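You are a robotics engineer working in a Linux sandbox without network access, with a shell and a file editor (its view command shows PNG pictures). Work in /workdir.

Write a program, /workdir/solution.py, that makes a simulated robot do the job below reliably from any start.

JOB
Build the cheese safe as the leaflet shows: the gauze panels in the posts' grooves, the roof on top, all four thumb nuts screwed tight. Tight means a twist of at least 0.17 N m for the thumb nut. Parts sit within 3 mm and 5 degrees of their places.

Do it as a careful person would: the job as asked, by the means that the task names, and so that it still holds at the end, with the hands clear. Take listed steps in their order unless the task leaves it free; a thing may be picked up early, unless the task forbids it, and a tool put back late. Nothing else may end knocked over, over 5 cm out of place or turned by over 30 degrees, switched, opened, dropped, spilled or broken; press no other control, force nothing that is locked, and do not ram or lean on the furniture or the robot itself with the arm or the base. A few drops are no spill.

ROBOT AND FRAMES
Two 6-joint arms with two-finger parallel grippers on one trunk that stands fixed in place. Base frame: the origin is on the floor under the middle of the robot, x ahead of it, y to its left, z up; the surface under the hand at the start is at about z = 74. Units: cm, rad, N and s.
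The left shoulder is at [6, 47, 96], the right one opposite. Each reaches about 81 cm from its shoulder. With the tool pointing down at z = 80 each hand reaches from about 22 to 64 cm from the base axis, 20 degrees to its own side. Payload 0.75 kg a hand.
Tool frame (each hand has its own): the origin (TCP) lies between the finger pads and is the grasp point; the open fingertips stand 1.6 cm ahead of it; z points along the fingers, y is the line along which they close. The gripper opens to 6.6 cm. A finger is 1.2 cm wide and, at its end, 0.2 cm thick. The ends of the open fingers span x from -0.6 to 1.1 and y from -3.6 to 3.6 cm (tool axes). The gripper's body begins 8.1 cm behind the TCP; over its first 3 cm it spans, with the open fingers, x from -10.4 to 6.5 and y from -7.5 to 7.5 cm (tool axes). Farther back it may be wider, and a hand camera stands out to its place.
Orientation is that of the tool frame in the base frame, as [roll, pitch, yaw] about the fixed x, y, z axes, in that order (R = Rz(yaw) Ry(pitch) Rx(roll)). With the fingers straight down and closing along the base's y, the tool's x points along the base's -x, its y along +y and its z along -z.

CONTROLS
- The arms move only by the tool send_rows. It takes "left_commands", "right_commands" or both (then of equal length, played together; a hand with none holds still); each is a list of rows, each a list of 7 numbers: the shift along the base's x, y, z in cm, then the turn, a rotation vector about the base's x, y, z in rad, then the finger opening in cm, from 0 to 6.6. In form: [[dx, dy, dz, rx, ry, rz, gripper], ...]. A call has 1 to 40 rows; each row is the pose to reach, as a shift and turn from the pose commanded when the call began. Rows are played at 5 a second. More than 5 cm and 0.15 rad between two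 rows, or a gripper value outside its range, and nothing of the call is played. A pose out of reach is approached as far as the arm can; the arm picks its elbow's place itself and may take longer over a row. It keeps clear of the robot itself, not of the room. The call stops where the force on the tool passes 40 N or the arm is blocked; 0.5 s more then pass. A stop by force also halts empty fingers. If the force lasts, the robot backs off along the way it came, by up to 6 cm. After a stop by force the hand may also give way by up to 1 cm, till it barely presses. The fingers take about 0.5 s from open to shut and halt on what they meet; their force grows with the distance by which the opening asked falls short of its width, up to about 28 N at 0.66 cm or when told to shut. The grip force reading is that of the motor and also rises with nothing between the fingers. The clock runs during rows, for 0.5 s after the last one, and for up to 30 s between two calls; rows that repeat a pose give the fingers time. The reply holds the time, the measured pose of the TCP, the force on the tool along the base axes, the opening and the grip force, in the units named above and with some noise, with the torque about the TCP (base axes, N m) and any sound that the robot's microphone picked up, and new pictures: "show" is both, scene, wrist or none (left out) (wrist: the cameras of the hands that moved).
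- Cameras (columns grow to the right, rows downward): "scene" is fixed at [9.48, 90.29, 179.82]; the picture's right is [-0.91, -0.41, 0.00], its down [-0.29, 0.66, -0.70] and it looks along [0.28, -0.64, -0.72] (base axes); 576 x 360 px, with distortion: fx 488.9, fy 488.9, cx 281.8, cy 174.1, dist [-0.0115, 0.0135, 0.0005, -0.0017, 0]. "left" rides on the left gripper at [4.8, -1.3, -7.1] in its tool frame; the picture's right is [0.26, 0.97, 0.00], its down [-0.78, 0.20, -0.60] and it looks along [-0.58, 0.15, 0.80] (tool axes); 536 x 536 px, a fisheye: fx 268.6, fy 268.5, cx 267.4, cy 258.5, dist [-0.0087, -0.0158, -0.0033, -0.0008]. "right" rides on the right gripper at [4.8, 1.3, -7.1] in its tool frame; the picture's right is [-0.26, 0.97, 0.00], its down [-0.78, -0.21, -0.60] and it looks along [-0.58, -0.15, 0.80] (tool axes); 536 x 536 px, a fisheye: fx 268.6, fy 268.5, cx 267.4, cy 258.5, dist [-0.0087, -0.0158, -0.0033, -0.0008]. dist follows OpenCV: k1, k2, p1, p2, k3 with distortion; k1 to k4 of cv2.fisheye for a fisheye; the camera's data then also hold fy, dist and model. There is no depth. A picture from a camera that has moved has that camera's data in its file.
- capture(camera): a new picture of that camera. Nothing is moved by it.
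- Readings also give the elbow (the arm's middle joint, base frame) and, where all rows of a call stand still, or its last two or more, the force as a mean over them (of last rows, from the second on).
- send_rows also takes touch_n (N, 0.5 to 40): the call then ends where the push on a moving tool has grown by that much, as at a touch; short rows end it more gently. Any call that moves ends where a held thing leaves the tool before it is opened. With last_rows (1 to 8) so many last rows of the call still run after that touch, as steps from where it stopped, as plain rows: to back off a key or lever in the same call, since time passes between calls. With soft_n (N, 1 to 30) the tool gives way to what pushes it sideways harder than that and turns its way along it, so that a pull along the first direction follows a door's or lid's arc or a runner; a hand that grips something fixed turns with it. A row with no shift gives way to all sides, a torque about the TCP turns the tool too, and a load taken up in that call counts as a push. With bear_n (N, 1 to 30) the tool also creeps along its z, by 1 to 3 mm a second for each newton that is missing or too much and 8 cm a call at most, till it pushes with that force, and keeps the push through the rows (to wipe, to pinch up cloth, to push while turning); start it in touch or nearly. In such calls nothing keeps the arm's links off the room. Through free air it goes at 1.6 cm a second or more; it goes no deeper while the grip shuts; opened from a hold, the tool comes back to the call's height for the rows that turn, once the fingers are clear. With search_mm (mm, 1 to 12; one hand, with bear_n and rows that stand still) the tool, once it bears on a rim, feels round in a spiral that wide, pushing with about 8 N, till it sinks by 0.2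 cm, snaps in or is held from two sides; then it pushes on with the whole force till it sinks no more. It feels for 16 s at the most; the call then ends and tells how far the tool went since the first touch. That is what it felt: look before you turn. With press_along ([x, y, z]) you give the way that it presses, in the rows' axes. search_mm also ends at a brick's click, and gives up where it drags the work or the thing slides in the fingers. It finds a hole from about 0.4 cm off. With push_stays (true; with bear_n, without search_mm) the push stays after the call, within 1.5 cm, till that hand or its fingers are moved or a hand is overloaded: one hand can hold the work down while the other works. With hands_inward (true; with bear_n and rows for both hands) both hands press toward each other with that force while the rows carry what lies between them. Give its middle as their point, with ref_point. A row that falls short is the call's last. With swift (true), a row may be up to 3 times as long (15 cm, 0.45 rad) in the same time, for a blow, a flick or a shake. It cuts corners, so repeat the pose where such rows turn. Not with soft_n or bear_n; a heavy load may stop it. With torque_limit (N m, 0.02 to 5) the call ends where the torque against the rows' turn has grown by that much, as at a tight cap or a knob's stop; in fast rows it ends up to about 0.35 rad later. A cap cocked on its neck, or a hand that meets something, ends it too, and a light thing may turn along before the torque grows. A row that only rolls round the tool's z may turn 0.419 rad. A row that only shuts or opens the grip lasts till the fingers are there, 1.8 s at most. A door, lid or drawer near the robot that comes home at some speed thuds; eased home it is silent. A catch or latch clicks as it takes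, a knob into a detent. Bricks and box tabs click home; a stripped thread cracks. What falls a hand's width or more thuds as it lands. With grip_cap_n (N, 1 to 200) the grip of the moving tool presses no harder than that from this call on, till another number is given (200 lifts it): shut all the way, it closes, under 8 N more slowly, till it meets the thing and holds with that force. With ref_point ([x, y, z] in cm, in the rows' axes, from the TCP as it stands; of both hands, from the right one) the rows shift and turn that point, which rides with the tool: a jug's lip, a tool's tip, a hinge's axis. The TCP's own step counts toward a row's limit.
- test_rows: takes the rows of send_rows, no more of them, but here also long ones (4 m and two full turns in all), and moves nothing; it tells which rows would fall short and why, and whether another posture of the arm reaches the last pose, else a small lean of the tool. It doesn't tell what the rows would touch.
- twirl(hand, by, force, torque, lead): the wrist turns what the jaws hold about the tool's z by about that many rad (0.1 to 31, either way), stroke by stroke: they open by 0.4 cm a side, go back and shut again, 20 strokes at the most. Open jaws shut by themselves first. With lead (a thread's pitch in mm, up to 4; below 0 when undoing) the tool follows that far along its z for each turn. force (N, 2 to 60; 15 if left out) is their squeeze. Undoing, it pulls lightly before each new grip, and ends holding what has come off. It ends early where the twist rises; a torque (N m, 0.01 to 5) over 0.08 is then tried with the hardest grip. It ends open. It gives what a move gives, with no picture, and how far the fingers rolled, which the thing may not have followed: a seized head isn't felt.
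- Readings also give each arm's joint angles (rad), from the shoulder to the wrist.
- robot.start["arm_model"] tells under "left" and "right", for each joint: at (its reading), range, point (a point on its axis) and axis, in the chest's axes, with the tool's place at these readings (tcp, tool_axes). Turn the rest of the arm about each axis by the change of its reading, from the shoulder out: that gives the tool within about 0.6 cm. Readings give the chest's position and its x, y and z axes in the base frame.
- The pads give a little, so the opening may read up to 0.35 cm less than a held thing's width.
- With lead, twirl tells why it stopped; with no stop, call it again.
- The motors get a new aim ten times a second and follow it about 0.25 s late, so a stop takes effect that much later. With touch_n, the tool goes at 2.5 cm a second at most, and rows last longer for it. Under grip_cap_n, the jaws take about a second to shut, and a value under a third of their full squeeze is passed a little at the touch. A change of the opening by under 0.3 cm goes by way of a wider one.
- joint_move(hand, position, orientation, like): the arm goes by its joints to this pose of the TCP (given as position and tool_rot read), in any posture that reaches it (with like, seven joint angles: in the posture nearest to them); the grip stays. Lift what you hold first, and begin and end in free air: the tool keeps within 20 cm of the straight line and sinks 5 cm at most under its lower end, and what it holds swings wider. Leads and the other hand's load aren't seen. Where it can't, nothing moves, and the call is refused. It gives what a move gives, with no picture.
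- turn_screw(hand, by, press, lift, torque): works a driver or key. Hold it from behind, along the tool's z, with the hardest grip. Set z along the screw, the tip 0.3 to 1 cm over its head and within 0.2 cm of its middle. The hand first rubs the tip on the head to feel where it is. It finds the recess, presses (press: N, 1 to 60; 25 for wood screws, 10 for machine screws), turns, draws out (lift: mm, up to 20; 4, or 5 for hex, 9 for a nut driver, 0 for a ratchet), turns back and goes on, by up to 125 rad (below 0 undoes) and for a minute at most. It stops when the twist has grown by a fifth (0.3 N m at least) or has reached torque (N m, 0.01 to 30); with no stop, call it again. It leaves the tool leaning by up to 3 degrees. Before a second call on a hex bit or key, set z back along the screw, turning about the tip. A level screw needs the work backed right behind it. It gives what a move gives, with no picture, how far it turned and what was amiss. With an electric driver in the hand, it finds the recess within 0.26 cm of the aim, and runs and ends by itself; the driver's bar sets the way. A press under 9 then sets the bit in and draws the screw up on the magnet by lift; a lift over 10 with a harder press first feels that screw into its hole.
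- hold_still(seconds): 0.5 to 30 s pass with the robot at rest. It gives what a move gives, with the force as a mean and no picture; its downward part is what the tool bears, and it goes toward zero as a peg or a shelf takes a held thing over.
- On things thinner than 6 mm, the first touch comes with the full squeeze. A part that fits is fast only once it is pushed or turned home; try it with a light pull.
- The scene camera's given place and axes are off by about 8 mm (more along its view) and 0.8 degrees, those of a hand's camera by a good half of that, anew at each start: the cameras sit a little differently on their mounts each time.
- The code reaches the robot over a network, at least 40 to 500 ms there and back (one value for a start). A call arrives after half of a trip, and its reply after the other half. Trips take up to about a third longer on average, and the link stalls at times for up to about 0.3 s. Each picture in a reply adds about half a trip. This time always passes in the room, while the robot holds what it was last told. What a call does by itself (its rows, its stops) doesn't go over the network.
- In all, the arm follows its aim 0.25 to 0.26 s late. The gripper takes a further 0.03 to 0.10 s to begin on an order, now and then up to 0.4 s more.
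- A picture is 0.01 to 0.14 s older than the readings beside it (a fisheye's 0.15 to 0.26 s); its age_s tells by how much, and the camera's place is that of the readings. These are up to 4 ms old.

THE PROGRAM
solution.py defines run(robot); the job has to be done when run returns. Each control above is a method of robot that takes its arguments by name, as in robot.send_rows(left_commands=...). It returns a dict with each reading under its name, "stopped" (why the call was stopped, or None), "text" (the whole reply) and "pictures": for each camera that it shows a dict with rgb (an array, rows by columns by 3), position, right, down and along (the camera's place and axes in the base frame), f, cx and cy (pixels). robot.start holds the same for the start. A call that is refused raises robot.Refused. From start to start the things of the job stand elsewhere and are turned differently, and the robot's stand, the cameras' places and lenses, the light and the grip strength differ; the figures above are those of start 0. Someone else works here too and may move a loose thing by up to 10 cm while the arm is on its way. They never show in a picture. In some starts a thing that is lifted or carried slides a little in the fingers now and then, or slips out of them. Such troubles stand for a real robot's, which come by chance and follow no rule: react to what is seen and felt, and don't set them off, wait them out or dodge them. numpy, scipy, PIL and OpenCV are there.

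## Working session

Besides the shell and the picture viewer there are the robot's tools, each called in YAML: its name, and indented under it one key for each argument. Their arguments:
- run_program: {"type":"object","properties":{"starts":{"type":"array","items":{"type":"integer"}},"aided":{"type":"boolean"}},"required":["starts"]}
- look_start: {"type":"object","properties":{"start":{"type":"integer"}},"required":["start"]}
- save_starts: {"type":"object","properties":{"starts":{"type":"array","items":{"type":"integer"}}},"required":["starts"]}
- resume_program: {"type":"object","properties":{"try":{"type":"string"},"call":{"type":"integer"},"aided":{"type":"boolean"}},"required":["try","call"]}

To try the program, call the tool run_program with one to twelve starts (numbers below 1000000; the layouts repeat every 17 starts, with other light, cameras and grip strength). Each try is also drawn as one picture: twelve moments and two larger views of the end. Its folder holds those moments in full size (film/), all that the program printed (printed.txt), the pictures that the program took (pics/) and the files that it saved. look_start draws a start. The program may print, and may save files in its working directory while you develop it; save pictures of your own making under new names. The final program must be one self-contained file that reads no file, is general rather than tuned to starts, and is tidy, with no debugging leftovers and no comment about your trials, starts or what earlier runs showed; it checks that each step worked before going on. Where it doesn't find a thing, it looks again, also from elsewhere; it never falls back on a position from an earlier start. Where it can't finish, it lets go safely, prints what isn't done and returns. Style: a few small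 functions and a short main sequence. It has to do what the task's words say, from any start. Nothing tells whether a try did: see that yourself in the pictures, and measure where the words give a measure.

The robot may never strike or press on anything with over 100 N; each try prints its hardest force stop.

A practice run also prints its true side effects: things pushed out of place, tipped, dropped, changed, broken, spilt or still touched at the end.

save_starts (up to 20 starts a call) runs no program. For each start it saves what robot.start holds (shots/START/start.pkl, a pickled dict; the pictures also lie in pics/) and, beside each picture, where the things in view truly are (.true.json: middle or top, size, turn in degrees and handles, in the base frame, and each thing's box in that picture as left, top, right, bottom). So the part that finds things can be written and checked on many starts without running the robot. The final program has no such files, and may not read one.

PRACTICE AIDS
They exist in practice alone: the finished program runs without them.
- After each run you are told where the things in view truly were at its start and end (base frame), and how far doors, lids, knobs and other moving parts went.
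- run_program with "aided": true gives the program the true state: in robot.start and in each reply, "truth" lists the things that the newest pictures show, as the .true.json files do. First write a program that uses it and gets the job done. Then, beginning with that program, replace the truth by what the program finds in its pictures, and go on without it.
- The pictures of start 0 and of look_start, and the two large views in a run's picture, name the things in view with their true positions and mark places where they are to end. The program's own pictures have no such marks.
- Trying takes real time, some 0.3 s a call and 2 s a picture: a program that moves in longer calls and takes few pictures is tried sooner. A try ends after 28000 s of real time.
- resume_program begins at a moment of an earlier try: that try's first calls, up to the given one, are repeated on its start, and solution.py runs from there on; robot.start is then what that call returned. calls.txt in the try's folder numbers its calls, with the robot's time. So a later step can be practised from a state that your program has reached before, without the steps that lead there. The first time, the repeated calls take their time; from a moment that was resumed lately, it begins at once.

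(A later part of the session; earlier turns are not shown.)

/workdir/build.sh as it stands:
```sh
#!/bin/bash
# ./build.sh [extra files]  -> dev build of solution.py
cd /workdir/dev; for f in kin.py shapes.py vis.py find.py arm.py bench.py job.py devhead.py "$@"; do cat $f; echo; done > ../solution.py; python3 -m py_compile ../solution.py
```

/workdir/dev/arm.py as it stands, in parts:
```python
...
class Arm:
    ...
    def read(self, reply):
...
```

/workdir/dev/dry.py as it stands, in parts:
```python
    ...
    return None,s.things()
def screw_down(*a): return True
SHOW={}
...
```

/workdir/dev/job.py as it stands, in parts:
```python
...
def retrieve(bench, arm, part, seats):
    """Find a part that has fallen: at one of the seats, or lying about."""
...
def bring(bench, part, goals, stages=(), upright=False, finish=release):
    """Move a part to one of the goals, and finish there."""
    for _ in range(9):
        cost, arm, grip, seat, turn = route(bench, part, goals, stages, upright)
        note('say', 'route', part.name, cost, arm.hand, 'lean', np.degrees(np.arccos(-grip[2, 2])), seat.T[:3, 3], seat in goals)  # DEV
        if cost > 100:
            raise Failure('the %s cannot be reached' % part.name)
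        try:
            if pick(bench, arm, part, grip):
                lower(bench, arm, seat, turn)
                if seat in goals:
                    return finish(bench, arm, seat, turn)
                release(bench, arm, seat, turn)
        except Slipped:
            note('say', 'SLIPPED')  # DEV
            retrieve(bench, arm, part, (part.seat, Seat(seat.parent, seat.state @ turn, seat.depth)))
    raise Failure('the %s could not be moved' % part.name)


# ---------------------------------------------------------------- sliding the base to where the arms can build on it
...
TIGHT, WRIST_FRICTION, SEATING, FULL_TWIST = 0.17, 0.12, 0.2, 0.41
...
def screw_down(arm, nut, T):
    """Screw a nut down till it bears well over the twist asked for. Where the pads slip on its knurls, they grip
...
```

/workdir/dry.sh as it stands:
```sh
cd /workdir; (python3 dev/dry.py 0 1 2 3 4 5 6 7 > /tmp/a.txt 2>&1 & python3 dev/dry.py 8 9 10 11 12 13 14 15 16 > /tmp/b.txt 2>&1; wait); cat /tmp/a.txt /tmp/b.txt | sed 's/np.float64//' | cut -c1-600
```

```bash
cd /workdir && python3 - <<'P'
s=open('dev/job.py').read()
s=s.replace("""    except Slipped:
        retrieve(bench, arm, nut, [stud])
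    print('A thumb nut has borne a twist of about %.2f N m.' % max(borne, 0))
    return borne > TIGHT and nut.seat is stud
""","""    except Slipped:
        if borne <= TIGHT:
            retrieve(bench, arm, nut, [stud])
    print('A thumb nut has borne a twist of about %.2f N m.' % max(borne, 0))
    return borne > TIGHT
""")
open('dev/job.py','w').write(s)
s=open('dev/dry.py').read()
s=s.replace("def screw_down(*a): return True","def screw_down(*a): return .45\nbench=None")
open('dev/dry.py','w').write(s)
P
cat dry.sh; ./build.sh; python3 dev/dry.py 7 0 | grep -v 'thumb nut has'
```

```text
cd /workdir; (python3 dev/dry.py 0 1 2 3 4 5 6 7 > /tmp/a.txt 2>&1 & python3 dev/dry.py 8 9 10 11 12 13 14 15 16 > /tmp/b.txt 2>&1; wait); cat /tmp/a.txt /tmp/b.txt | sed 's/np.float64//' | cut -c1-600
7 (34,14,-91 c24 e26) nuR15:3 (34,14,-91 c24 e26) slideL0.00:0 (34,14,-91 c23 e26) poL0:1 poL0:1 poL12:3 poL12:1 paL0:1 paL0:1 paL0:1 paL0:1 roR40:11 nuR30*:29 nuL0:8 nuR30*:31 nuL0:8 nuL15*:28 nuL0:8 nuR30*:29 nuL0:8 | t583 c207 v99 (np.float64(1.8), 'hand right c109 None') 9s
0 (39,14,78 c46 e30) slideL0.00:1 (39,14,78 c44 e30) poL12:4 poL12:4 poL24:5 poL36:9 paL0:1 paL0:1 paL0:1 paL0:1 roR40:23 nuR40*:50 nuL0:20 nuR30*:29 nuL0:8 nuR30*:30 nuL0:8 nuR30*:29 nuL0:8 | t561 c200 v95 (np.float64(1.1), 'hand right c106 None') 6s
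```

run_program:
  starts: [75]

```text
start 75: the program ran to its end; ended at 1012 s after 380 calls; force stops 0; side effects: none; picture: runs/029_start75/film.png
truly, at the start (base frame, cm): cheese safe base middle [45.8, 17.9, 75.0], turned 120.0 degrees; corner post middle [58.8, 52.5, 81.0], turned -82.0 degrees; corner post middle [59.5, 47.1, 81.0], turned -82.0 degrees; corner post middle [60.3, 41.6, 81.0], turned -82.0 degrees; corner post middle [61.1, 36.2, 81.0], turned -82.0 degrees; short gauze panel middle [31.4, 50.1, 79.3], turned -93.0 degrees; long gauze panel middle [36.2, 49.9, 79.3], turned -93.0 degrees; short gauze panel middle [41.0, 49.7, 79.3], turned -93.0 degrees; long gauze panel middle [45.8, 49.5, 79.3], turned -93.0 degrees; cheese safe roof middle [40.1, -15.7, 75.9], turned -81.0 degrees; thumb nut middle [58.9, -23.2, 74.6], turned -79.0 degrees; thumb nut middle [63.3, 29.8, 74.6], turned 100.0 degrees; thumb nut middle [29.1, 9.5, 74.6], turned -26.0 degrees; thumb nut middle [62.8, -12.4, 74.6], turned 77.0 degrees; panel holder middle [38.6, 49.8, 75.1], turned -93.0 degrees; post holder middle [59.9, 44.4, 75.0], turned -82.0 degrees
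truly, at the end (base frame, cm): cheese safe base middle [32.9, 13.4, 75.0], turned 90.0 degrees; corner post middle [39.4, 5.0, 81.1], turned 89.0 degrees; corner post middle [26.4, 4.9, 81.1], turned -2.0 degrees; corner post middle [39.4, 21.9, 81.1], turned 177.0 degrees; corner post middle [26.5, 21.9, 81.1], turned -90.0 degrees; short gauze panel middle [32.9, 4.9, 80.9], turned -179.0 degrees; long gauze panel middle [39.4, 13.4, 80.9], turned 90.0 degrees; short gauze panel middle [32.9, 21.9, 80.9], turned -180.0 degrees; long gauze panel middle [26.4, 13.5, 80.8], turned 90.0 degrees; cheese safe roof middle [32.9, 13.4, 87.7], turned -90.0 degrees; thumb nut middle [26.4, 21.9, 87.4], turned 175.0 degrees; thumb nut middle [39.4, 21.9, 87.4], turned -86.0 degrees; thumb nut middle [39.3, 5.0, 87.4], turned -154.0 degrees; thumb nut middle [26.4, 4.9, 87.4], turned 14.0 degrees; panel holder middle [38.6, 49.8, 75.1], turned -93.0 degrees; post holder middle [59.8, 44.4, 75.0], turned -82.0 degrees
A thumb nut has borne a twist of about 0.29 N m.
A thumb nut has borne a twist of about 0.32 N m.
A thumb nut has borne a twist of about 0.30 N m.
A thumb nut has borne a twist of about 0.34 N m.
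calls 380 clock 1012 real 2036 in calls 1952
```

```bash
cd /workdir && bash ts.sh 029
```

```text
== 029_start75 ['c379', 't1008']
   c2 LOST post holder:0.40/82 post:0.27/66 post:0.04/72 post:0.06/87 post:0.00/76
   c3 LOST post holder:0.40/82 post:0.27/66 post:0.04/72 post:0.06/87 post:0.00/76
   c4 LOST nut:0.48/42
   c8 t41 site [33.78+13.78j] [-90.57] 22.97 6739.89 edge 25.50 [0. 0. 0.81 0. ] [0. 0. 0. 0.]
   c16 t66 site [33.77+12.96j] [-90.61] 23.07 6779.40 edge 25.50 [0. 0. 2.28 0. ] [0. 0. 0. 0.]
   c21 t83 slid [-0.03 0.65 0.14|1 1 30] [0.39 1.37 0.00|0 0 106] 1.41 [4.5, -0.9, 0.8]
   c22 t86 slid [0.08 -0.03 0.07|-3 -2 7] [0.38 0.43 0.01|0 0 57] 1.48 [-6.1, 6.4, 1.1]
   c23 t88 slid [0.09 -0.11 0.03|1 -3 0] [0.24 0.12 0.01|0 0 26] 1.52 [-9.2, 5.5, 0.5]
   c26 t94 site [33.78+13.68j] [-89.26] 22.21 22.50 edge 25.50 [0. 0. 0.96 0. ] [0. 0. 0. 0.]
   c240 TWIST 36.04 .26 .18 .23 .22 .35 .31 .29 .32 .25 | .45 .37
   c292 TWIST 36.72 .19 .20 .31 .32 .35 .34 .31 | .34 .37 .33 .39 | .24 .47 .40
   c339 TWIST 35.78 .18 .19 .22 | .21 .18 .30 .30 .29 .32 .23 | .21 .35 .36 .34 .36 .43 .38 .39 .45
   c377 TWIST 35.40 .25 .32 .27 .42 .39 .52
   c8 nuR15x2; c26 poL0x3; c35 poL0x3; c44 poL12x3; c53 poL12x3; c62 paL0(0.11)x3; c73 paL0(0.16)x3; c85 paL0(0.14)x3; c97 paL0(0.13)x3; c109 roR40x3; c122 nuR15*x2; c131 nuL0x2; c141 nuR30*x2; c150 nuL0x2; c160 nuL15*x2; c168 nuL0x2; c177 nuR15*x2; c186 nuL0x2
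```

run_program:
  starts: [85,83]

```text
start 85: the program ran to its end; ended at 1110 s after 354 calls; force stops 0; side effects: none; picture: runs/030_start85/film.png
truly, at the start (base frame, cm): cheese safe base middle [55.5, 5.8, 75.0], turned 37.0 degrees; corner post middle [60.2, 42.2, 81.0], turned -70.0 degrees; corner post middle [62.2, 37.1, 81.0], turned -70.0 degrees; corner post middle [64.1, 31.9, 81.0], turned -70.0 degrees; corner post middle [66.0, 26.8, 81.0], turned -70.0 degrees; short gauze panel middle [35.6, 37.7, 79.3], turned -89.0 degrees; long gauze panel middle [40.4, 37.7, 79.3], turned -89.0 degrees; short gauze panel middle [45.2, 37.8, 79.3], turned -89.0 degrees; long gauze panel middle [50.0, 37.9, 79.3], turned -89.0 degrees; cheese safe roof middle [47.3, -25.9, 75.9], turned -89.0 degrees; thumb nut middle [59.4, -44.6, 74.6], turned 158.0 degrees; thumb nut middle [69.2, -36.6, 74.6], turned 56.0 degrees; thumb nut middle [60.8, -26.6, 74.6], turned 90.0 degrees; thumb nut middle [66.4, -17.0, 74.6], turned 175.0 degrees
truly, at the end (base frame, cm): cheese safe base middle [38.2, 13.8, 75.0], turned 76.0 degrees; corner post middle [42.5, 4.0, 81.1], turned 74.0 degrees; corner post middle [30.0, 7.1, 81.1], turned -14.0 degrees; short gauze panel middle [36.3, 5.5, 80.9], turned -14.0 degrees; cheese safe roof middle [38.2, 13.8, 87.7], turned -103.0 degrees; thumb nut middle [33.9, 23.6, 87.5], turned 38.0 degrees; thumb nut middle [30.0, 7.1, 87.5], turned 163.0 degrees; thumb nut middle [46.5, 20.5, 87.4], turned -21.0 degrees; thumb nut middle [42.6, 4.0, 87.4], turned 88.0 degrees; panel holder middle [42.8, 37.8, 75.1], turned -89.0 degrees
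A thumb nut has borne a twist of about 0.30 N m.
A thumb nut has borne a twist of about 0.34 N m.
A thumb nut has borne a twist of about 0.34 N m.
A thumb nut has borne a twist of about 0.29 N m.
calls 354 clock 1110 real 2203 in calls 2117

start 83: the program ran to its end; ended at 1068 s after 370 calls; force stops 0; side effects: none; picture: runs/030_start83/film.png
truly, at the start (base frame, cm): cheese safe base middle [50.1, -5.5, 75.0], turned 8.0 degrees; corner post middle [67.0, 37.5, 81.0], turned -100.0 degrees; corner post middle [66.0, 32.1, 81.0], turned -100.0 degrees; corner post middle [65.1, 26.7, 81.0], turned -100.0 degrees; corner post middle [64.2, 21.2, 81.0], turned -100.0 degrees; short gauze panel middle [38.3, 28.3, 79.3], turned -72.0 degrees; long gauze panel middle [42.9, 29.8, 79.3], turned -72.0 degrees; short gauze panel middle [47.5, 31.2, 79.3], turned -72.0 degrees; long gauze panel middle [52.0, 32.7, 79.3], turned -72.0 degrees; cheese safe roof middle [43.0, -42.2, 75.9], turned 82.0 degrees; thumb nut middle [45.8, -27.1, 74.6], turned 82.0 degrees; thumb nut middle [42.7, -20.5, 74.6], turned -68.0 degrees; thumb nut middle [56.9, -31.9, 74.6], turned -155.0 degrees; thumb nut middle [60.7, -48.2, 74.6], turned -166.0 degrees
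truly, at the end (base frame, cm): cheese safe base middle [38.2, 7.2, 75.0], turned 75.0 degrees; corner post middle [42.4, -2.8, 81.1], turned 74.0 degrees; corner post middle [29.8, 0.7, 81.1], turned -13.0 degrees; short gauze panel middle [36.1, -1.0, 80.9], turned -16.0 degrees; cheese safe roof middle [38.4, 7.2, 87.7], turned 75.0 degrees; thumb nut middle [46.7, 13.6, 87.4], turned 13.0 degrees; thumb nut middle [42.4, -2.8, 87.4], turned 140.0 degrees; thumb nut middle [29.8, 0.7, 87.4], turned 87.0 degrees; panel holder middle [44.8, 30.9, 75.1], turned -75.0 degrees
A thumb nut has borne a twist of about 0.30 N m.
A thumb nut has borne a twist of about 0.30 N m.
A thumb nut has borne a twist of about 0.33 N m.
A thumb nut has borne a twist of about 0.32 N m.
calls 370 clock 1068 real 2135 in calls 2040
```

```bash
cd /workdir && bash ts.sh 030 | grep -v 'LOST post:\| slid '; cp solution.py old/sol_030.py
```

```text
== 030_start83 ['c369', 't1063']
   c2 LOST post holder:0.51/95 post:0.00/36 post:0.00/56 post:0.00/66 post:0.00/84
   c3 LOST nut:0.24/41
   c4 LOST nut:0.24/41
   c8 t43 site [37.54+5.92j] [77.] 110.40 25322.43 edge 30.00 [9.18 0. 0. 0. ] [14.17 0. 0. 17.78]
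   c12 LOST post holder:0.20/5 post:0.00/10 post:0.43/7 post:0.00/4
   c16 t71 site [37.63+6.53j] [76.78] 105.04 126.92 edge 30.00 [19.62 0. 0. 0. ] [9.05 0. 0. 8.73]
   c17 LOST panel holder:0.14/37 panel:0.35/63 panel:0.36/14
   c20 LOST panel holder:0.25/4 panel:0.00/15
   c23 t89 site [37.94+6.75j] [75.47] 106.68 117.19 edge 30.00 [25.73 0. 0. 0. ] [11.59 0. 0. 7.39]
   c27 LOST panel holder:0.00/3 panel:0.00/16
   c30 t106 site [38.1+6.16j] [74.76] 101.74 101.74 edge 30.00 [11.19 0.01 0. 0. ] [32.79 0. 0. 11.04]
   c46 LOST post holder:0.21/14
   c56 LOST panel holder:0.00/35
   c57 LOST panel holder:0.00/25
   c58 LOST panel holder:0.00/51
   c60 LOST panel holder:0.00/17
   c247 TWIST 35.63 .23 .28 .35 .38 .46
   c291 TWIST 35.51 .20 .18 .19 .22 .23 .24 .19 .24 | .20 .22 .28 .33 .32 .23 | .19 .19 .34 .33 .41 .43
   c329 TWIST 34.67 .21 .18 .24 | .26 .22 .25 .32 .35 .38 .43 .47
   c367 TWIST 35.50 .20 .30 .37 .36 .41 .47
   c30 poL24*x3; c40 poR12x3; c50 poL24x3; c60 poL24*x3; c69 poL0x5; c80 poL24x3; c89 paL20(0.05)x3; c100 paL10(0.13)x3; c112 paL0(0.15)x3; c124 paL0(0.14)x3; c136 roR30x5; c153 nuR0x2; c163 nuR15*x2; c171 nuL0x2; c181 nuR0x2; c191 nuR15*x2; c199 nuL0x2
== 030_start85 ['c353', 't1103']
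   c2 LOST post holder:0.03/74 post:0.01/67 post:0.03/72 post:0.11/87 post:0.14/76
   c4 LOST nut:0.60/43
   c8 t45 site [38.38+14.25j] [77.6] 41.65 19796.58 edge 29.50 [9.61 0. 0. 0. ] [0. 0. 0. 0.]
   c17 t77 site [37.15+13.96j] [87.47] 38.67 39.51 edge 29.50 [8.16 0. 0. 0. ] [0. 0. 0. 0.]
   c109 LOST roof:0.35/62
   c111 LOST roof:0.40/60
   c224 TWIST 35.11 .21 .20 .26 .24 .37 .46
   c258 TWIST 35.06 .18 .20 .38 .36 .56
   c295 TWIST 35.26 .23 .22 .31 .34 .43 .50
   c351 TWIST 37.80 .19 .19 .22 .22 .19 .23 .28 .27 .29 .38 .42 .40
   c17 poL12x3; c27 poL12x3; c36 poL24x3; c45 poL36x3; c54 paL0(0.18)x3; c65 paL0(0.19)x3; c77 paL0(0.22)x3; c89 paL0(0.18)x3; c101 roR40x3; c114 nuR40*x2; c123 nuL0x2; c133 nuR30*x2; c142 nuL0x2; c152 nuR30*x2; c161 nuL0x2; c171 nuR30*x2; c180 nuL0[placed 0.33]x2
```

View /workdir/runs/030_start83/film.png

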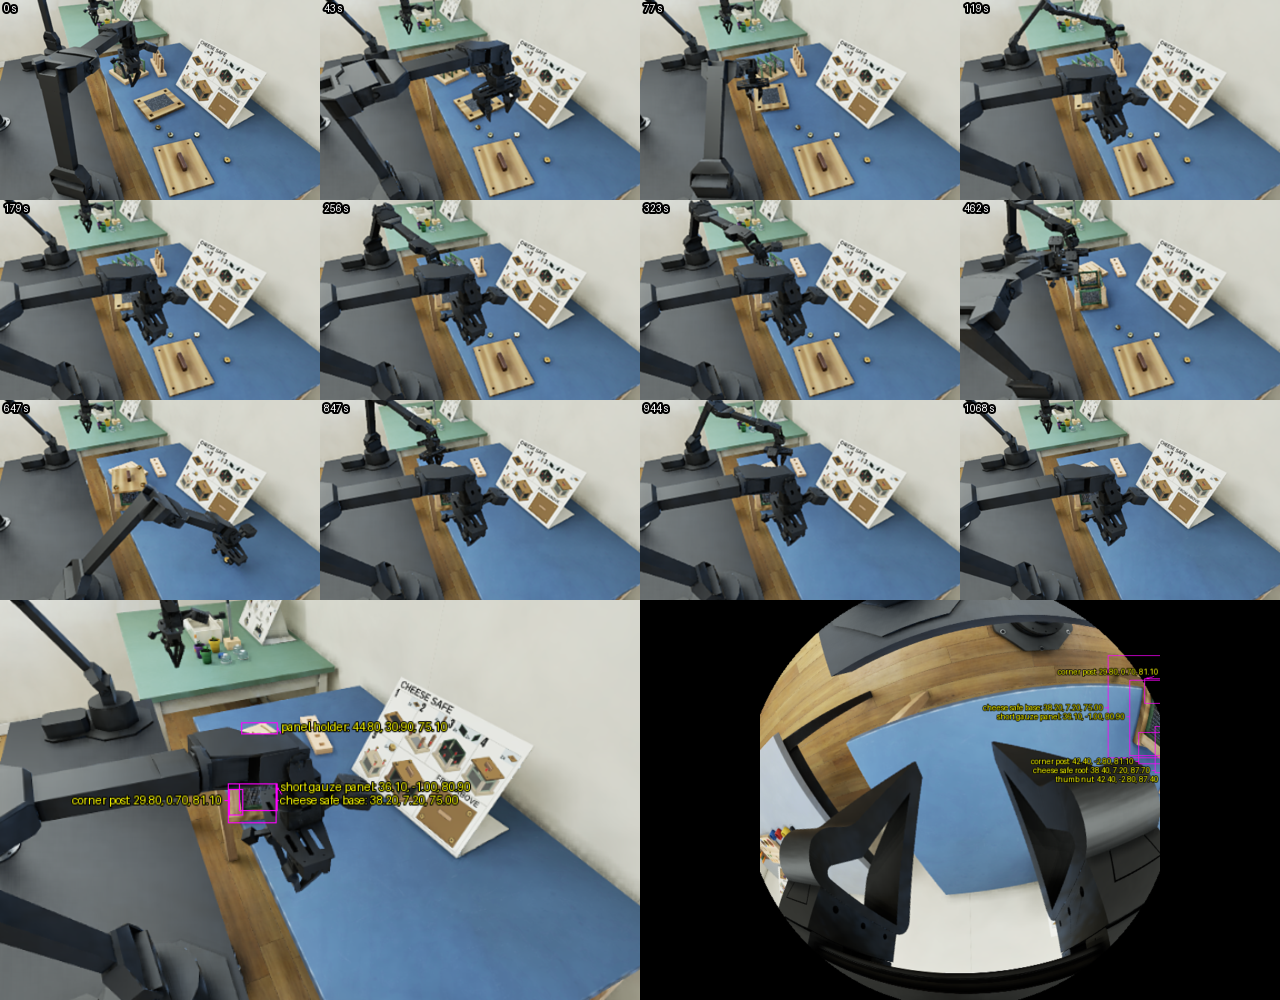

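```bash
cd /workdir && grep -E ' stroke | regrip ' runs/030_start85/trace.txt | awk '{c=substr($1,2)+0; if(c>296) print}' | sed -E 's/ +/ /g; s/ nut \[\].*//' | cut -c1-130
```

```text
c301 t996 stroke 5.20 tz 0.05 roll 2.834 lead6 -15 gap 2.24 gf 33.20 tool [-0.03 -0.29 1.1 ] [0.8, -0.9, 2.4]
c302 t1002 regrip tz -0.05 roll -2.842 lead6 7 gap 2.29 gf 32.10 tool [ 0.11 -0.11 1.01] [9.0, -15.3, 0.9]
c303 t1006 stroke 10.89 tz 0.07 roll 2.841 lead6 -9 gap 2.23 gf 33.60 tool [ 0.04 -0.13 0.95] [-3.0, 4.7, 0.4]
c304 t1011 regrip tz -0.01 roll -2.849 lead6 -0 gap 2.31 gf 32.80 tool [0.06 0.02 1.06] [6.6, -12.2, -0.5]
c305 t1015 stroke 16.57 tz 0.07 roll 2.836 lead6 -13 gap 2.22 gf 32.70 tool [-0.04 0.02 1.03] [-4.7, 7.9, -0.4]
c306 t1020 regrip tz -0.05 roll -2.848 lead6 1 gap 2.22 gf 33.10 tool [ 0.01 -0.05 1.27] [2.8, -8.2, 1.1]
c307 t1024 stroke 22.25 tz 0.01 roll 2.834 lead6 -16 gap 2.22 gf 33.00 tool [ 0.01 -0.07 1.2 ] [-2.4, 4.0, 0.0]
c308 t1030 regrip tz -0.05 roll -2.851 lead6 -2 gap 2.31 gf 33.50 tool [-0.02 -0.03 1.25] [6.0, -10.2, -0.1]
c309 t1034 stroke 27.95 tz 0.04 roll 2.847 lead6 -3 gap 2.22 gf 33.00 tool [-0.06 -0.02 1.22] [0.2, -1.9, 0.4]
c310 t1039 regrip tz -0.03 roll -2.848 lead6 2 gap 2.36 gf 32.80 tool [ 0.04 -0. 1.38] [7.3, -13.2, 0.3]
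c311 t1043 stroke 32.69 tz -0.01 roll 1.890 lead6 -11 gap 2.23 gf 32.80 tool [0.01 0.02 1.34] [0.4, 1.4, 0.6]
c312 t1044 stroke 32.84 tz 0.16 roll 2.037 lead6 -14 gap 2.23 gf 33.00 tool [-0. -0.01 1.33] [3.4, -5.6, 1.2]
c313 t1045 stroke 33.00 tz 0.00 roll 2.197 lead6 -4 gap 2.23 gf 33.20 tool [ 0.01 -0.01 1.31] [-2.6, 3.8, -0.3]
c314 t1046 stroke 33.15 tz 0.06 roll 2.350 lead6 -1 gap 2.23 gf 32.90 tool [-0. -0.01 1.31] [-0.8, -1.4, 0.9]
c315 t1048 stroke 33.29 tz 0.06 roll 2.495 lead6 -6 gap 2.23 gf 33.50 tool [ 0. -0.04 1.29] [3.6, -6.4, 2.2]
c316 t1049 stroke 33.45 tz -0.01 roll 2.649 lead6 -3 gap 2.23 gf 33.20 tool [-0.02 -0.05 1.29] [-1.0, 1.9, 0.2]
c317 t1050 stroke 33.59 tz 0.12 roll 2.792 lead6 -9 gap 2.23 gf 33.00 tool [-0.04 -0.04 1.29] [-0.8, 1.1, 0.5]
c318 t1056 regrip tz 0.00 roll -2.849 lead6 -0 gap 2.24 gf 33.50 tool [ 0.02 -0.06 1.39] [6.1, -10.6, 0.2]
c319 t1057 stroke 33.74 tz 0.03 roll -2.700 lead6 -1 gap 2.22 gf 32.60 tool [-0.02 -0.06 1.39] [3.8, -9.7, 0.6]
c320 t1058 stroke 33.88 tz 0.05 roll -2.556 lead6 -7 gap 2.23 gf 33.20 tool [-0.05 -0.07 1.39] [1.9, -5.4, -1.2]
c321 t1060 stroke 34.04 tz 0.07 roll -2.403 lead6 -4 gap 2.23 gf 33.20 tool [-0.07 -0.08 1.38] [4.8, -10.7, -0.2]
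c322 t1061 stroke 34.18 tz 0.09 roll -2.256 lead6 -7 gap 2.23 gf 32.80 tool [-0.09 -0.07 1.38] [6.6, -14.3, 1.3]
c323 t1062 stroke 34.33 tz 0.06 roll -2.107 lead6 -8 gap 2.23 gf 33.40 tool [-0.12 -0.06 1.37] [5.8, -11.9, 0.9]
c324 t1064 stroke 34.49 tz 0.07 roll -1.953 lead6 -4 gap 2.23 gf 33.00 tool [-0.14 -0.04 1.38] [1.8, -6.7, 0.4]
c325 t1065 stroke 34.63 tz 0.08 roll -1.806 lead6 -7 gap 2.23 gf 33.10 tool [-0.16 -0.04 1.37] [1.9, -7.3, 0.0]
c326 t1066 stroke 34.78 tz 0.13 roll -1.658 lead6 -9 gap 2.23 gf 32.90 tool [-0.18 -0.03 1.37] [4.8, -10.3, 0.0]
c327 t1068 stroke 34.94 tz 0.09 roll -1.504 lead6 -5 gap 2.23 gf 33.00 tool [-0.19 0.01 1.37] [1.2, -5.9, 0.5]
c328 t1069 stroke 35.08 tz 0.11 roll -1.360 lead6 -11 gap 2.23 gf 33.20 tool [-0.19 0.02 1.37] [0.0, -2.0, -1.0]
c329 t1070 stroke 35.24 tz 0.04 roll -1.204 lead6 -5 gap 2.23 gf 33.20 tool [-0.19 0.08 1.38] [-0.4, -2.2, 0.1]
c330 t1072 stroke 35.38 tz 0.12 roll -1.065 lead6 -16 gap 2.23 gf 33.00 tool [-0.19 0.1 1.38] [1.3, -3.9, -0.3]
c331 t1073 stroke 35.53 tz 0.07 roll -0.908 lead6 -8 gap 2.22 gf 33.10 tool [-0.17 0.13 1.39] [-0.4, -2.3, -0.8]
c332 t1074 stroke 35.68 tz 0.12 roll -0.760 lead6 -11 gap 2.22 gf 33.00 tool [-0.17 0.15 1.39] [-2.6, 3.1, 0.2]
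c333 t1076 stroke 35.83 tz 0.13 roll -0.607 lead6 -8 gap 2.22 gf 33.20 tool [-0.14 0.17 1.39] [-1.5, -0.7, 1.1]
c334 t1077 stroke 35.98 tz 0.14 roll -0.464 lead6 -15 gap 2.22 gf 33.20 tool [-0.12 0.19 1.39] [1.0, -4.5, -0.4]
c335 t1078 stroke 36.13 tz 0.19 roll -0.313 lead6 -14 gap 2.22 gf 33.30 tool [-0.11 0.2 1.41] [-0.2, -0.4, 0.6]
c336 t1080 stroke 36.28 tz 0.17 roll -0.164 lead6 -15 gap 2.22 gf 32.90 tool [-0.09 0.22 1.41] [0.5, -1.3, 0.0]
c337 t1081 stroke 36.43 tz 0.15 roll -0.011 lead6 -12 gap 2.22 gf 33.60 tool [-0.07 0.24 1.41] [0.2, -2.1, -0.4]
c338 t1082 stroke 36.57 tz 0.19 roll 0.135 lead6 -16 gap 2.22 gf 33.20 tool [-0.03 0.25 1.4 ] [-0.2, 1.4, -0.3]
c339 t1083 stroke 36.73 tz 0.13 roll 0.289 lead6 -12 gap 2.22 gf 33.10 tool [-0.06 0.33 1.38] [-2.0, 1.9, -0.2]
c340 t1085 stroke 36.88 tz 0.14 roll 0.437 lead6 -14 gap 2.22 gf 33.40 tool [-0.03 0.34 1.39] [-4.8, 8.3, -0.6]
c341 t1086 stroke 37.02 tz 0.16 roll 0.583 lead6 -17 gap 2.22 gf 33.00 tool [-0.02 0.33 1.43] [-1.6, 2.9, 0.7]
c342 t1087 stroke 37.17 tz 0.22 roll 0.733 lead6 -18 gap 2.22 gf 32.90 tool [-0. 0.33 1.43] [-0.9, 2.4, 1.1]
c343 t1089 stroke 37.24 tz 0.22 roll 0.803 lead6 -18 gap 2.22 gf 33.20 tool [0.01 0.32 1.44] [-2.1, 1.8, 0.0]
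c344 t1090 stroke 37.31 tz 0.19 roll 0.874 lead6 -17 gap 2.22 gf 33.00 tool [0.02 0.32 1.44] [-0.4, -0.2, -0.3]
c345 t1091 stroke 37.38 tz 0.23 roll 0.941 lead6 -20 gap 2.22 gf 32.70 tool [0.02 0.32 1.44] [-2.6, 3.3, -0.2]
c346 t1092 stroke 37.45 tz 0.28 roll 1.008 lead6 -23 gap 2.22 gf 32.80 tool [0.03 0.32 1.44] [-1.7, 3.1, -1.1]
c347 t1094 stroke 37.52 tz 0.27 roll 1.080 lead6 -21 gap 2.22 gf 32.80 tool [0.06 0.31 1.44] [-1.4, 2.1, -0.5]
c348 t1095 stroke 37.59 tz 0.29 roll 1.147 lead6 -24 gap 2.22 gf 33.40 tool [0.07 0.3 1.44] [-0.5, 1.5, 0.2]
c349 t1096 stroke 37.65 tz 0.38 roll 1.207 lead6 -34 gap 2.23 gf 32.40 tool [0.08 0.3 1.44] [2.7, -5.8, -0.3]
c350 t1098 stroke 37.72 tz 0.42 roll 1.277 lead6 -33 gap 2.23 gf 33.10 tool [0.08 0.3 1.43] [2.2, -5.0, 1.0]
c351 t1099 stroke 37.80 tz 0.40 roll 1.355 lead6 -26 gap 2.23 gf 33.30 tool [0.05 0.4 1.44] [-1.9, 1.5, 0.1]
```

run_program:
  starts: [73,79,70,71,72,76]

```text
start 73: the program ran to its end; ended at 1166 s after 392 calls; force stops 0; side effects: none; picture: runs/031_start73/film.png
truly, at the start (base frame, cm): cheese safe base middle [43.6, -2.5, 75.0], turned -118.0 degrees; corner post middle [61.9, 24.9, 81.0], turned -93.0 degrees; corner post middle [61.6, 19.4, 81.0], turned -93.0 degrees; corner post middle [61.4, 13.9, 81.0], turned -93.0 degrees; corner post middle [61.1, 8.4, 81.0], turned -93.0 degrees; short gauze panel middle [32.7, 24.4, 79.3], turned -71.0 degrees; long gauze panel middle [37.2, 25.9, 79.3], turned -71.0 degrees; short gauze panel middle [41.8, 27.5, 79.3], turned -71.0 degrees; long gauze panel middle [46.3, 29.0, 79.3], turned -71.0 degrees; cheese safe roof middle [41.2, -31.7, 75.9], turned 88.0 degrees; thumb nut middle [61.2, -6.0, 74.6], turned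 -62.0 degrees; thumb nut middle [57.9, -51.4, 74.6], turned 73.0 degrees; thumb nut middle [51.6, -48.3, 74.6], turned 43.0 degrees; thumb nut middle [62.6, -17.1, 74.6], turned 124.0 degrees; leaflet middle [77.9, -15.7, 87.3], turned -90.0 degrees
truly, at the end (base frame, cm): cheese safe base middle [32.7, 4.6, 75.0], turned -100.0 degrees; corner post middle [37.7, -4.8, 81.0], turned 79.0 degrees; corner post middle [24.9, -2.6, 81.0], turned -12.0 degrees; corner post middle [40.6, 11.9, 81.0], turned 167.0 degrees; corner post middle [27.8, 14.1, 81.0], turned -102.0 degrees; short gauze panel middle [31.3, -3.7, 80.8], turned -9.0 degrees; long gauze panel middle [39.1, 3.5, 80.8], turned -100.0 degrees; short gauze panel middle [34.2, 13.0, 80.8], turned -10.0 degrees; long gauze panel middle [26.3, 5.8, 80.8], turned -100.0 degrees; cheese safe roof middle [32.7, 4.6, 87.7], turned 80.0 degrees; thumb nut middle [37.7, -4.8, 87.4], turned 151.0 degrees; thumb nut middle [27.8, 14.1, 87.4], turned 13.0 degrees; thumb nut middle [40.6, 11.9, 87.4], turned 21.0 degrees; thumb nut middle [24.9, -2.6, 87.4], turned -25.0 degrees; panel holder middle [39.3, 27.1, 75.1], turned -73.0 degrees
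A thumb nut has borne a twist of about 0.31 N m.
A thumb nut has borne a twist of about 0.38 N m.
A thumb nut has borne a twist of about 0.34 N m.
A thumb nut has borne a twist of about 0.32 N m.
calls 392 clock 1166 real 2304 in calls 2123

start 79: the program ran to its end; ended at 1004 s after 343 calls; force stops 0; side effects: none; picture: runs/031_start79/film.png
truly, at the start (base frame, cm): cheese safe base middle [33.1, 11.9, 75.0], turned 174.0 degrees; corner post middle [54.7, 52.1, 81.0], turned -102.0 degrees; corner post middle [53.5, 46.7, 81.0], turned -102.0 degrees; corner post middle [52.3, 41.3, 81.0], turned -102.0 degrees; corner post middle [51.1, 36.0, 81.0], turned -102.0 degrees; short gauze panel middle [22.6, 37.4, 79.3], turned -102.0 degrees; long gauze panel middle [27.3, 36.4, 79.3], turned -102.0 degrees; short gauze panel middle [32.0, 35.4, 79.3], turned -102.0 degrees; long gauze panel middle [36.7, 34.4, 79.3], turned -102.0 degrees; cheese safe roof middle [30.1, -26.1, 75.9], turned 81.0 degrees; thumb nut middle [40.7, -3.0, 74.6], turned -129.0 degrees; thumb nut middle [56.8, -23.7, 74.6], turned 16.0 degrees; thumb nut middle [23.4, -4.8, 74.6], turned -63.0 degrees; thumb nut middle [50.5, -11.8, 74.6], turned 115.0 degrees; panel holder middle [29.7, 35.9, 75.1], turned -102.0 degrees; post holder middle [52.9, 44.0, 75.0], turned -102.0 degrees
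truly, at the end (base frame, cm): cheese safe base middle [30.7, 8.0, 75.0], turned -109.0 degrees; corner post middle [34.1, -2.1, 81.1], turned 69.0 degrees; corner post middle [39.6, 13.9, 81.1], turned 158.0 degrees; corner post middle [27.3, 18.2, 81.1], turned -112.0 degrees; corner post middle [21.8, 2.1, 81.1], turned -22.0 degrees; short gauze panel middle [28.0, 0.0, 80.9], turned -18.0 degrees; cheese safe roof middle [30.7, 8.0, 87.7], turned 71.0 degrees; thumb nut middle [34.1, -2.1, 87.4], turned 17.0 degrees; thumb nut middle [27.3, 18.2, 87.4], turned 93.0 degrees; thumb nut middle [39.6, 13.9, 87.4], turned 27.0 degrees; thumb nut middle [21.8, 2.1, 87.4], turned -40.0 degrees; panel holder middle [29.7, 35.9, 75.1], turned -102.0 degrees; post holder middle [52.8, 44.0, 75.0], turned -103.0 degrees
A thumb nut has borne a twist of about 0.29 N m.
A thumb nut has borne a twist of about 0.29 N m.
A thumb nut has borne a twist of about 0.29 N m.
A thumb nut has borne a twist of about 0.32 N m.
calls 343 clock 1004 real 2004 in calls 1866

start 70: the program ran to its end; ended at 1074 s after 331 calls; force stops 0; side effects: none; picture: runs/031_start70/film.png
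truly, at the start (base frame, cm): cheese safe base middle [38.1, 10.2, 75.0], turned -16.0 degrees; corner post middle [51.6, 45.5, 81.0], turned -92.0 degrees; corner post middle [51.3, 40.0, 81.0], turned -92.0 degrees; corner post middle [51.1, 34.5, 81.0], turned -92.0 degrees; corner post middle [50.8, 29.0, 81.0], turned -92.0 degrees; short gauze panel middle [24.9, 40.2, 79.3], turned -90.0 degrees; long gauze panel middle [29.7, 40.2, 79.3], turned -90.0 degrees; short gauze panel middle [34.5, 40.2, 79.3], turned -90.0 degrees; long gauze panel middle [39.3, 40.2, 79.3], turned -90.0 degrees; cheese safe roof middle [36.5, -17.6, 75.9], turned -89.0 degrees; thumb nut middle [52.7, -17.5, 74.6], turned 102.0 degrees; thumb nut middle [36.2, -32.3, 74.6], turned 156.0 degrees; thumb nut middle [38.6, -38.8, 74.6], turned 55.0 degrees; thumb nut middle [47.3, -39.4, 74.6], turned 52.0 degrees; post holder middle [51.2, 37.3, 75.0], turned -92.0 degrees; panel holder middle [32.1, 40.2, 75.1], turned -90.0 degrees
truly, at the end (base frame, cm): cheese safe base middle [33.0, 7.3, 75.0], turned -104.0 degrees; corner post middle [41.5, 13.9, 81.0], turned 163.0 degrees; corner post middle [28.9, 17.1, 81.0], turned -107.0 degrees; corner post middle [24.7, 0.7, 81.1], turned -16.0 degrees; corner post middle [37.2, -2.6, 81.1], turned 74.0 degrees; short gauze panel middle [30.9, -0.9, 80.8], turned -14.0 degrees; long gauze panel middle [26.8, 8.9, 80.8], turned -104.0 degrees; cheese safe roof middle [33.1, 7.4, 87.7], turned -104.0 degrees; thumb nut middle [37.2, -2.6, 87.4], turned -50.0 degrees; thumb nut middle [24.7, 0.7, 87.4], turned 41.0 degrees; thumb nut middle [41.4, 13.9, 87.4], turned 34.0 degrees; thumb nut middle [28.9, 17.1, 87.4], turned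 19.0 degrees; panel holder middle [32.1, 40.2, 75.1], turned -90.0 degrees; post holder middle [51.1, 37.3, 75.0], turned -92.0 degrees
A thumb nut has borne a twist of about 0.30 N m.
A thumb nut has borne a twist of about 0.35 N m.
A thumb nut has borne a twist of about 0.31 N m.
A thumb nut has borne a twist of about 0.30 N m.
calls 331 clock 1074 real 2122 in calls 1990

start 71: the program ran to its end; ended at 4652 s after 3389 calls; force stops 0; side effects: none; picture: runs/031_start71/film.png
truly, at the start (base frame, cm): cheese safe base middle [41.9, 4.4, 75.0], turned 35.0 degrees; corner post middle [58.8, 42.5, 81.0], turned -109.0 degrees; corner post middle [57.0, 37.3, 81.0], turned -109.0 degrees; corner post middle [55.2, 32.1, 81.0], turned -109.0 degrees; corner post middle [53.4, 26.9, 81.0], turned -109.0 degrees; short gauze panel middle [29.5, 32.9, 79.3], turned -94.0 degrees; long gauze panel middle [34.3, 32.6, 79.3], turned -94.0 degrees; short gauze panel middle [39.1, 32.3, 79.3], turned -94.0 degrees; long gauze panel middle [43.9, 32.0, 79.3], turned -94.0 degrees; cheese safe roof middle [38.7, -26.2, 75.9], turned -74.0 degrees; thumb nut middle [62.8, -41.6, 74.6], turned 165.0 degrees; thumb nut middle [49.0, -43.8, 74.6], turned 72.0 degrees; thumb nut middle [61.2, -32.5, 74.6], turned -86.0 degrees; thumb nut middle [59.6, -21.7, 74.6], turned -90.0 degrees
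truly, at the end (base frame, cm): cheese safe base middle [35.0, 6.9, 75.0], turned 73.0 degrees; corner post middle [31.3, 16.9, 81.1], turned -107.0 degrees; corner post middle [26.3, 0.6, 81.1], turned -17.0 degrees; corner post middle [38.7, -3.1, 81.1], turned 72.0 degrees; short gauze panel middle [32.5, -1.2, 80.9], turned -16.0 degrees; cheese safe roof middle [35.0, 6.8, 87.7], turned -107.0 degrees; thumb nut middle [31.3, 16.9, 87.4], turned 114.0 degrees; thumb nut middle [43.7, 13.1, 87.4], turned 168.0 degrees; thumb nut middle [26.2, 0.5, 87.4], turned -117.0 degrees; thumb nut middle [38.7, -3.1, 87.4], turned 127.0 degrees; panel holder middle [36.7, 32.4, 75.1], turned -94.0 degrees; post holder middle [56.0, 34.7, 75.0], turned -109.0 degrees
A thumb nut has borne a twist of about 0.32 N m.
A thumb nut has borne a twist of about 0.32 N m.
A thumb nut has borne a twist of about 0.00 N m.
A thumb nut has borne a twist of about 0.32 N m.
A thumb nut has borne a twist of about 0.00 N m.
A thumb nut has borne a twist of about 0.00 N m.
A thumb nut has borne a twist of about 0.00 N m.
A thumb nut has borne a twist of about 0.00 N m.
A thumb nut has borne a twist of about 0.00 N m.
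A thumb nut has borne a twist of about 0.00 N m.
Stopped, as the right arm was stopped on its way: out of reach. Not done: the thumb nuts.
calls 3389 clock 4652 real 14306 in calls 14152

start 72: the program ran to its end; ended at 228 s after 57 calls; force stops 0; side effects: none; picture: runs/031_start72/film.png
truly, at the start (base frame, cm): cheese safe base middle [47.7, 6.4, 75.0], turned 106.0 degrees; corner post middle [62.0, 47.3, 81.0], turned -85.0 degrees; corner post middle [62.5, 41.8, 81.0], turned -85.0 degrees; corner post middle [63.0, 36.4, 81.0], turned -85.0 degrees; corner post middle [63.5, 30.9, 81.0], turned -85.0 degrees; short gauze panel middle [34.7, 36.1, 79.3], turned -101.0 degrees; long gauze panel middle [39.4, 35.1, 79.3], turned -101.0 degrees; short gauze panel middle [44.1, 34.2, 79.3], turned -101.0 degrees; long gauze panel middle [48.8, 33.3, 79.3], turned -101.0 degrees; cheese safe roof middle [41.9, -27.6, 75.9], turned -103.0 degrees; thumb nut middle [65.0, -6.4, 74.6], turned -170.0 degrees; thumb nut middle [56.2, -36.2, 74.6], turned 34.0 degrees; thumb nut middle [67.8, -19.7, 74.6], turned -85.0 degrees; thumb nut middle [60.8, -11.2, 74.6], turned 37.0 degrees; panel holder middle [41.8, 34.7, 75.1], turned -101.0 degrees
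truly, at the end (base frame, cm): cheese safe base middle [34.7, 7.3, 75.0], turned 75.0 degrees; corner post middle [38.9, -2.6, 81.0], turned 75.0 degrees; corner post middle [62.4, 41.7, 81.0], turned -84.0 degrees; corner post middle [62.9, 36.3, 81.0], turned -84.0 degrees; corner post middle [63.5, 30.9, 81.0], turned -84.0 degrees; short gauze panel middle [34.7, 36.1, 79.3], turned -101.0 degrees; long gauze panel middle [39.4, 35.1, 79.3], turned -101.0 degrees; short gauze panel middle [44.1, 34.2, 79.3], turned -101.0 degrees; long gauze panel middle [48.8, 33.3, 79.3], turned -101.0 degrees; cheese safe roof middle [41.9, -27.6, 75.9], turned -103.0 degrees; thumb nut middle [65.0, -6.4, 74.6], turned -170.0 degrees; thumb nut middle [56.2, -36.2, 74.6], turned 34.0 degrees; thumb nut middle [67.8, -19.7, 74.6], turned -85.0 degrees; thumb nut middle [60.8, -11.2, 74.6], turned 37.0 degrees; panel holder middle [41.8, 34.7, 75.1], turned -101.0 degrees; post holder middle [62.6, 39.1, 75.0], turned -84.0 degrees
Stopped, as the post does not go into its place. Not done: the posts, the panels, the roof, the thumb nuts.
calls 57 clock 228 real 367 in calls 297

start 76: the program ran to its end; ended at 1036 s after 345 calls; force stops 0; side effects: none; picture: runs/031_start76/film.png
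truly, at the start (base frame, cm): cheese safe base middle [40.1, 13.4, 75.0], turned 129.0 degrees; corner post middle [56.8, 57.1, 81.0], turned -102.0 degrees; corner post middle [55.6, 51.7, 81.0], turned -102.0 degrees; corner post middle [54.4, 46.4, 81.0], turned -102.0 degrees; corner post middle [53.2, 41.0, 81.0], turned -102.0 degrees; short gauze panel middle [27.9, 45.9, 79.3], turned -114.0 degrees; long gauze panel middle [32.3, 44.0, 79.3], turned -114.0 degrees; short gauze panel middle [36.6, 42.0, 79.3], turned -114.0 degrees; long gauze panel middle [41.0, 40.0, 79.3], turned -114.0 degrees; cheese safe roof middle [39.1, -21.8, 75.9], turned 68.0 degrees; thumb nut middle [57.0, 19.4, 74.6], turned -141.0 degrees; thumb nut middle [57.8, 13.1, 74.6], turned 76.0 degrees; thumb nut middle [64.9, -27.4, 74.6], turned 179.0 degrees; thumb nut middle [54.2, -6.6, 74.6], turned -173.0 degrees; panel holder middle [34.5, 43.0, 75.1], turned -114.0 degrees; post holder middle [55.0, 49.1, 75.0], turned -102.0 degrees
truly, at the end (base frame, cm): cheese safe base middle [32.0, 8.0, 75.0], turned 75.0 degrees; corner post middle [36.1, -1.8, 81.1], turned 75.0 degrees; corner post middle [23.6, 1.4, 81.1], turned -15.0 degrees; short gauze panel middle [29.9, -0.2, 80.9], turned 165.0 degrees; cheese safe roof middle [32.0, 8.0, 87.7], turned 76.0 degrees; thumb nut middle [40.6, 14.5, 87.4], turned 79.0 degrees; thumb nut middle [23.6, 1.3, 87.4], turned -105.0 degrees; thumb nut middle [27.9, 17.9, 87.4], turned 66.0 degrees; thumb nut middle [36.1, -1.8, 87.4], turned 6.0 degrees; panel holder middle [34.5, 43.0, 75.1], turned -114.0 degrees; post holder middle [55.0, 49.1, 75.0], turned -102.0 degrees
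A thumb nut has borne a twist of about 0.33 N m.
A thumb nut has borne a twist of about 0.35 N m.
A thumb nut has borne a twist of about 0.29 N m.
A thumb nut has borne a twist of about 0.22 N m.
calls 345 clock 1036 real 2039 in calls 1896
```

```bash
cd /workdir; ls -la --time-style=full-iso runs/031*/printed.txt runs/031*/solution.py; bash ts.sh 031 | grep -v 'LOST post:\| slid \|LOST nut\| site ' | cut -c1-420
```

```text
-rw-r--r-- 1 agent agent   241 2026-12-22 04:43:58.161395276 +0000 runs/031_start70/printed.txt
-rw-r--r-- 1 agent agent 75148 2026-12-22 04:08:32.338545032 +0000 runs/031_start70/solution.py
-rw-r--r-- 1 agent agent   628 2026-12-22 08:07:02.621395276 +0000 runs/031_start71/printed.txt
-rw-r--r-- 1 agent agent 75148 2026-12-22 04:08:33.879105802 +0000 runs/031_start71/solution.py
-rw-r--r-- 1 agent agent   149 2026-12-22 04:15:12.433395276 +0000 runs/031_start72/printed.txt
-rw-r--r-- 1 agent agent 75148 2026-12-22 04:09:04.064632974 +0000 runs/031_start72/solution.py
-rw-r--r-- 1 agent agent   241 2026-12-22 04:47:32.957395276 +0000 runs/031_start73/printed.txt
-rw-r--r-- 1 agent agent 75148 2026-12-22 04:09:06.768422052 +0000 runs/031_start73/solution.py
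-rw-r--r-- 1 agent agent   241 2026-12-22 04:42:35.265395276 +0000 runs/031_start76/printed.txt
-rw-r--r-- 1 agent agent 75148 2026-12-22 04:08:33.451132201 +0000 runs/031_start76/solution.py
-rw-r--r-- 1 agent agent   241 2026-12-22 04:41:59.362966105 +0000 runs/031_start79/printed.txt
-rw-r--r-- 1 agent agent 75148 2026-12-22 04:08:32.541207870 +0000 runs/031_start79/solution.py
== 031_start70 ['c330', 't1069']
   c170 t651 STOP stopped in row 12 (left hand): the held thing left the tool; the commanded pose is now the measured one
   c170 t651 SLIPPED
   c213 TWIST 34.89 .18 | .31 .38 .47
   c248 TWIST 34.81 .23 .27 .31 .36 .43 .51
   c290 TWIST 35.38 .21 .20 .20 .23 .24 .31 .32 .40 .39 .46
   c328 TWIST 35.33 .19 .23 .29 .29 .32 .37 .42 .42
   c17 poL24x3; c27 poL0x3; c36 poL0x3; c45 poL0x3; c54 paL10(0.29)(0.24)x5; c69 paL10(0.16)x3; c81 paL0(0.04)x3; c93 paL0(0.16)x3; c105 roR20x3; c118 nuR0x2; c128 nuR0x2; c137 nuR15*x2; c145 nuL0x2; c155 nuR15*x2; c164 nuL0x0; c173 nuL0x2
== 031_start71 ['c3387', 't4641']
   c136 t493 STOP stopped in row 9 (right hand): the held thing left the tool; the commanded pose is now the measured one
   c136 t493 SLIPPED
   c217 TWIST 34.96 .25 .36 .41 .46
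   c253 TWIST 34.55 .20 .23 .23 .20 .22 .23 .25 | .27 .30 .31 .35 .42 .46
   c351 TWIST 44.67 
   c379 TWIST 46.34 .23 .24 .24 .25 .25 .24 .29 .25 .29 .32 | .27 .30 .26 .20 | .31 .37 .38 .42 .47
   c720 TWIST 79.87 
   c1253 TWIST 156.8 
   c1786 TWIST 233.7 
   c2319 TWIST 310.6 
   c2852 TWIST 387.5 
   c3385 TWIST 464.5 
   c16 poL24x3; c26 poL0x3; c35 poL0x3; c44 poL0x3; c53 paL10(0.15)x3; c64 paL10(0.15)x3; c76 paL0(0.16)x3; c88 paL0(0.09)x3; c100 roR20x3; c113 nuR15*x2; c122 nuR0x2; c131 nuR0x0; c138 nuR0x2; c147 nuR15*x2; c155 nuL0[placed 0.19]x2; c165 nuR15*x2; c174 nuL0x2
== 031_start72 ['c55', 't221']
   c2 LOST post holder:0.27/55 post:0.08/37 post:0.09/33 post:0.25/40 post:0.22/63
   c3 LOST roof:0.11/170
   c4 LOST roof:0.11/170
   c18 poL12x3; c28 poL12x23
== 031_start73 ['c391', 't1162']
   c82 LOST panel:0.16/19
   c275 TWIST 35.64 .19 .28 .33 .39 .38 .48
   c316 TWIST 35.48 .24 .23 .22 | .34 .36 .45 .54
   c354 TWIST 35.24 .18 .20 .25 .28 .27 .22 | .41 .51
   c389 TWIST 35.03 .18 .31 .33 .36 .41 .47
   c24 poL24*x5; c36 poR0x3; c46 poL24*x13; c66 poL0x3; c75 poL36x3; c84 poL36x13; c103 paL20(0.15)x3; c114 paL10(0.11)x3; c126 paL0(0.05)x3; c138 paL0(0.19)x3; c150 roR20x3; c163 nuR40*x2; c172 nuR0x2; c181 nuR30*x2; c189 nuL0x2; c199 nuR0*x2; c208 nuL0x2; c218 nuR0*x2; c227 nuL0x2
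== 031_start76 ['c344', 't1032']
   c231 TWIST 34.88 .18 .27 | .25 .24 .23 .40 .49
   c271 TWIST 35.56 .23 .31 .37 .29 .37 .56
   c307 TWIST 34.63 .19 .22 | .27 .20 .25 .24 .24 .29 .36 .37 .42 .40
   c342 TWIST 34.48 .18 .22 .21 .24 | .18 .18 .23 .23 .23 .28 .36 .32 .21 | .18
   c26 poL12x3; c36 poL0x3; c45 poL0x3; c54 poL0x3; c63 paL10(0.38)(0.22)x5; c78 paL0(0.09)x3; c90 paL0(0.15)x3; c102 paL0(0.12)x3; c114 roR20x7; c135 nuR30*x2; c144 nuR0x2; c153 nuL30*x2; c162 nuL0x2; c171 nuL0x2; c180 nuR30*x2; c189 nuL0x2
== 031_start79 ['c342', 't997']
   c219 TWIST 34.59 .19 .30 .39 | .41 .42
   c270 TWIST 37.21 .20 .21 | .28 .29 .32 .37 .45
   c302 TWIST 34.33 .18 .24 .20 | .25 .25 .32 .35 .38 .43 .39
   c340 TWIST 35.24 .26 .29 .34 .38 .42 .47
   c11 nuR15x2; c28 poL12x3; c38 poL0x3; c47 poL0x3; c56 poL0x3; c65 paL10(0.12)x3; c76 paL0(0.17)x3; c88 paL0(0.21)x3; c100 paL0(0.08)x3; c112 roR20x3; c125 nuR40*x2; c134 nuR0x2; c143 nuR0x2; c152 nuR15*x2; c160 nuL0x2; c170 nuR15*x2; c179 nuL0x2
```

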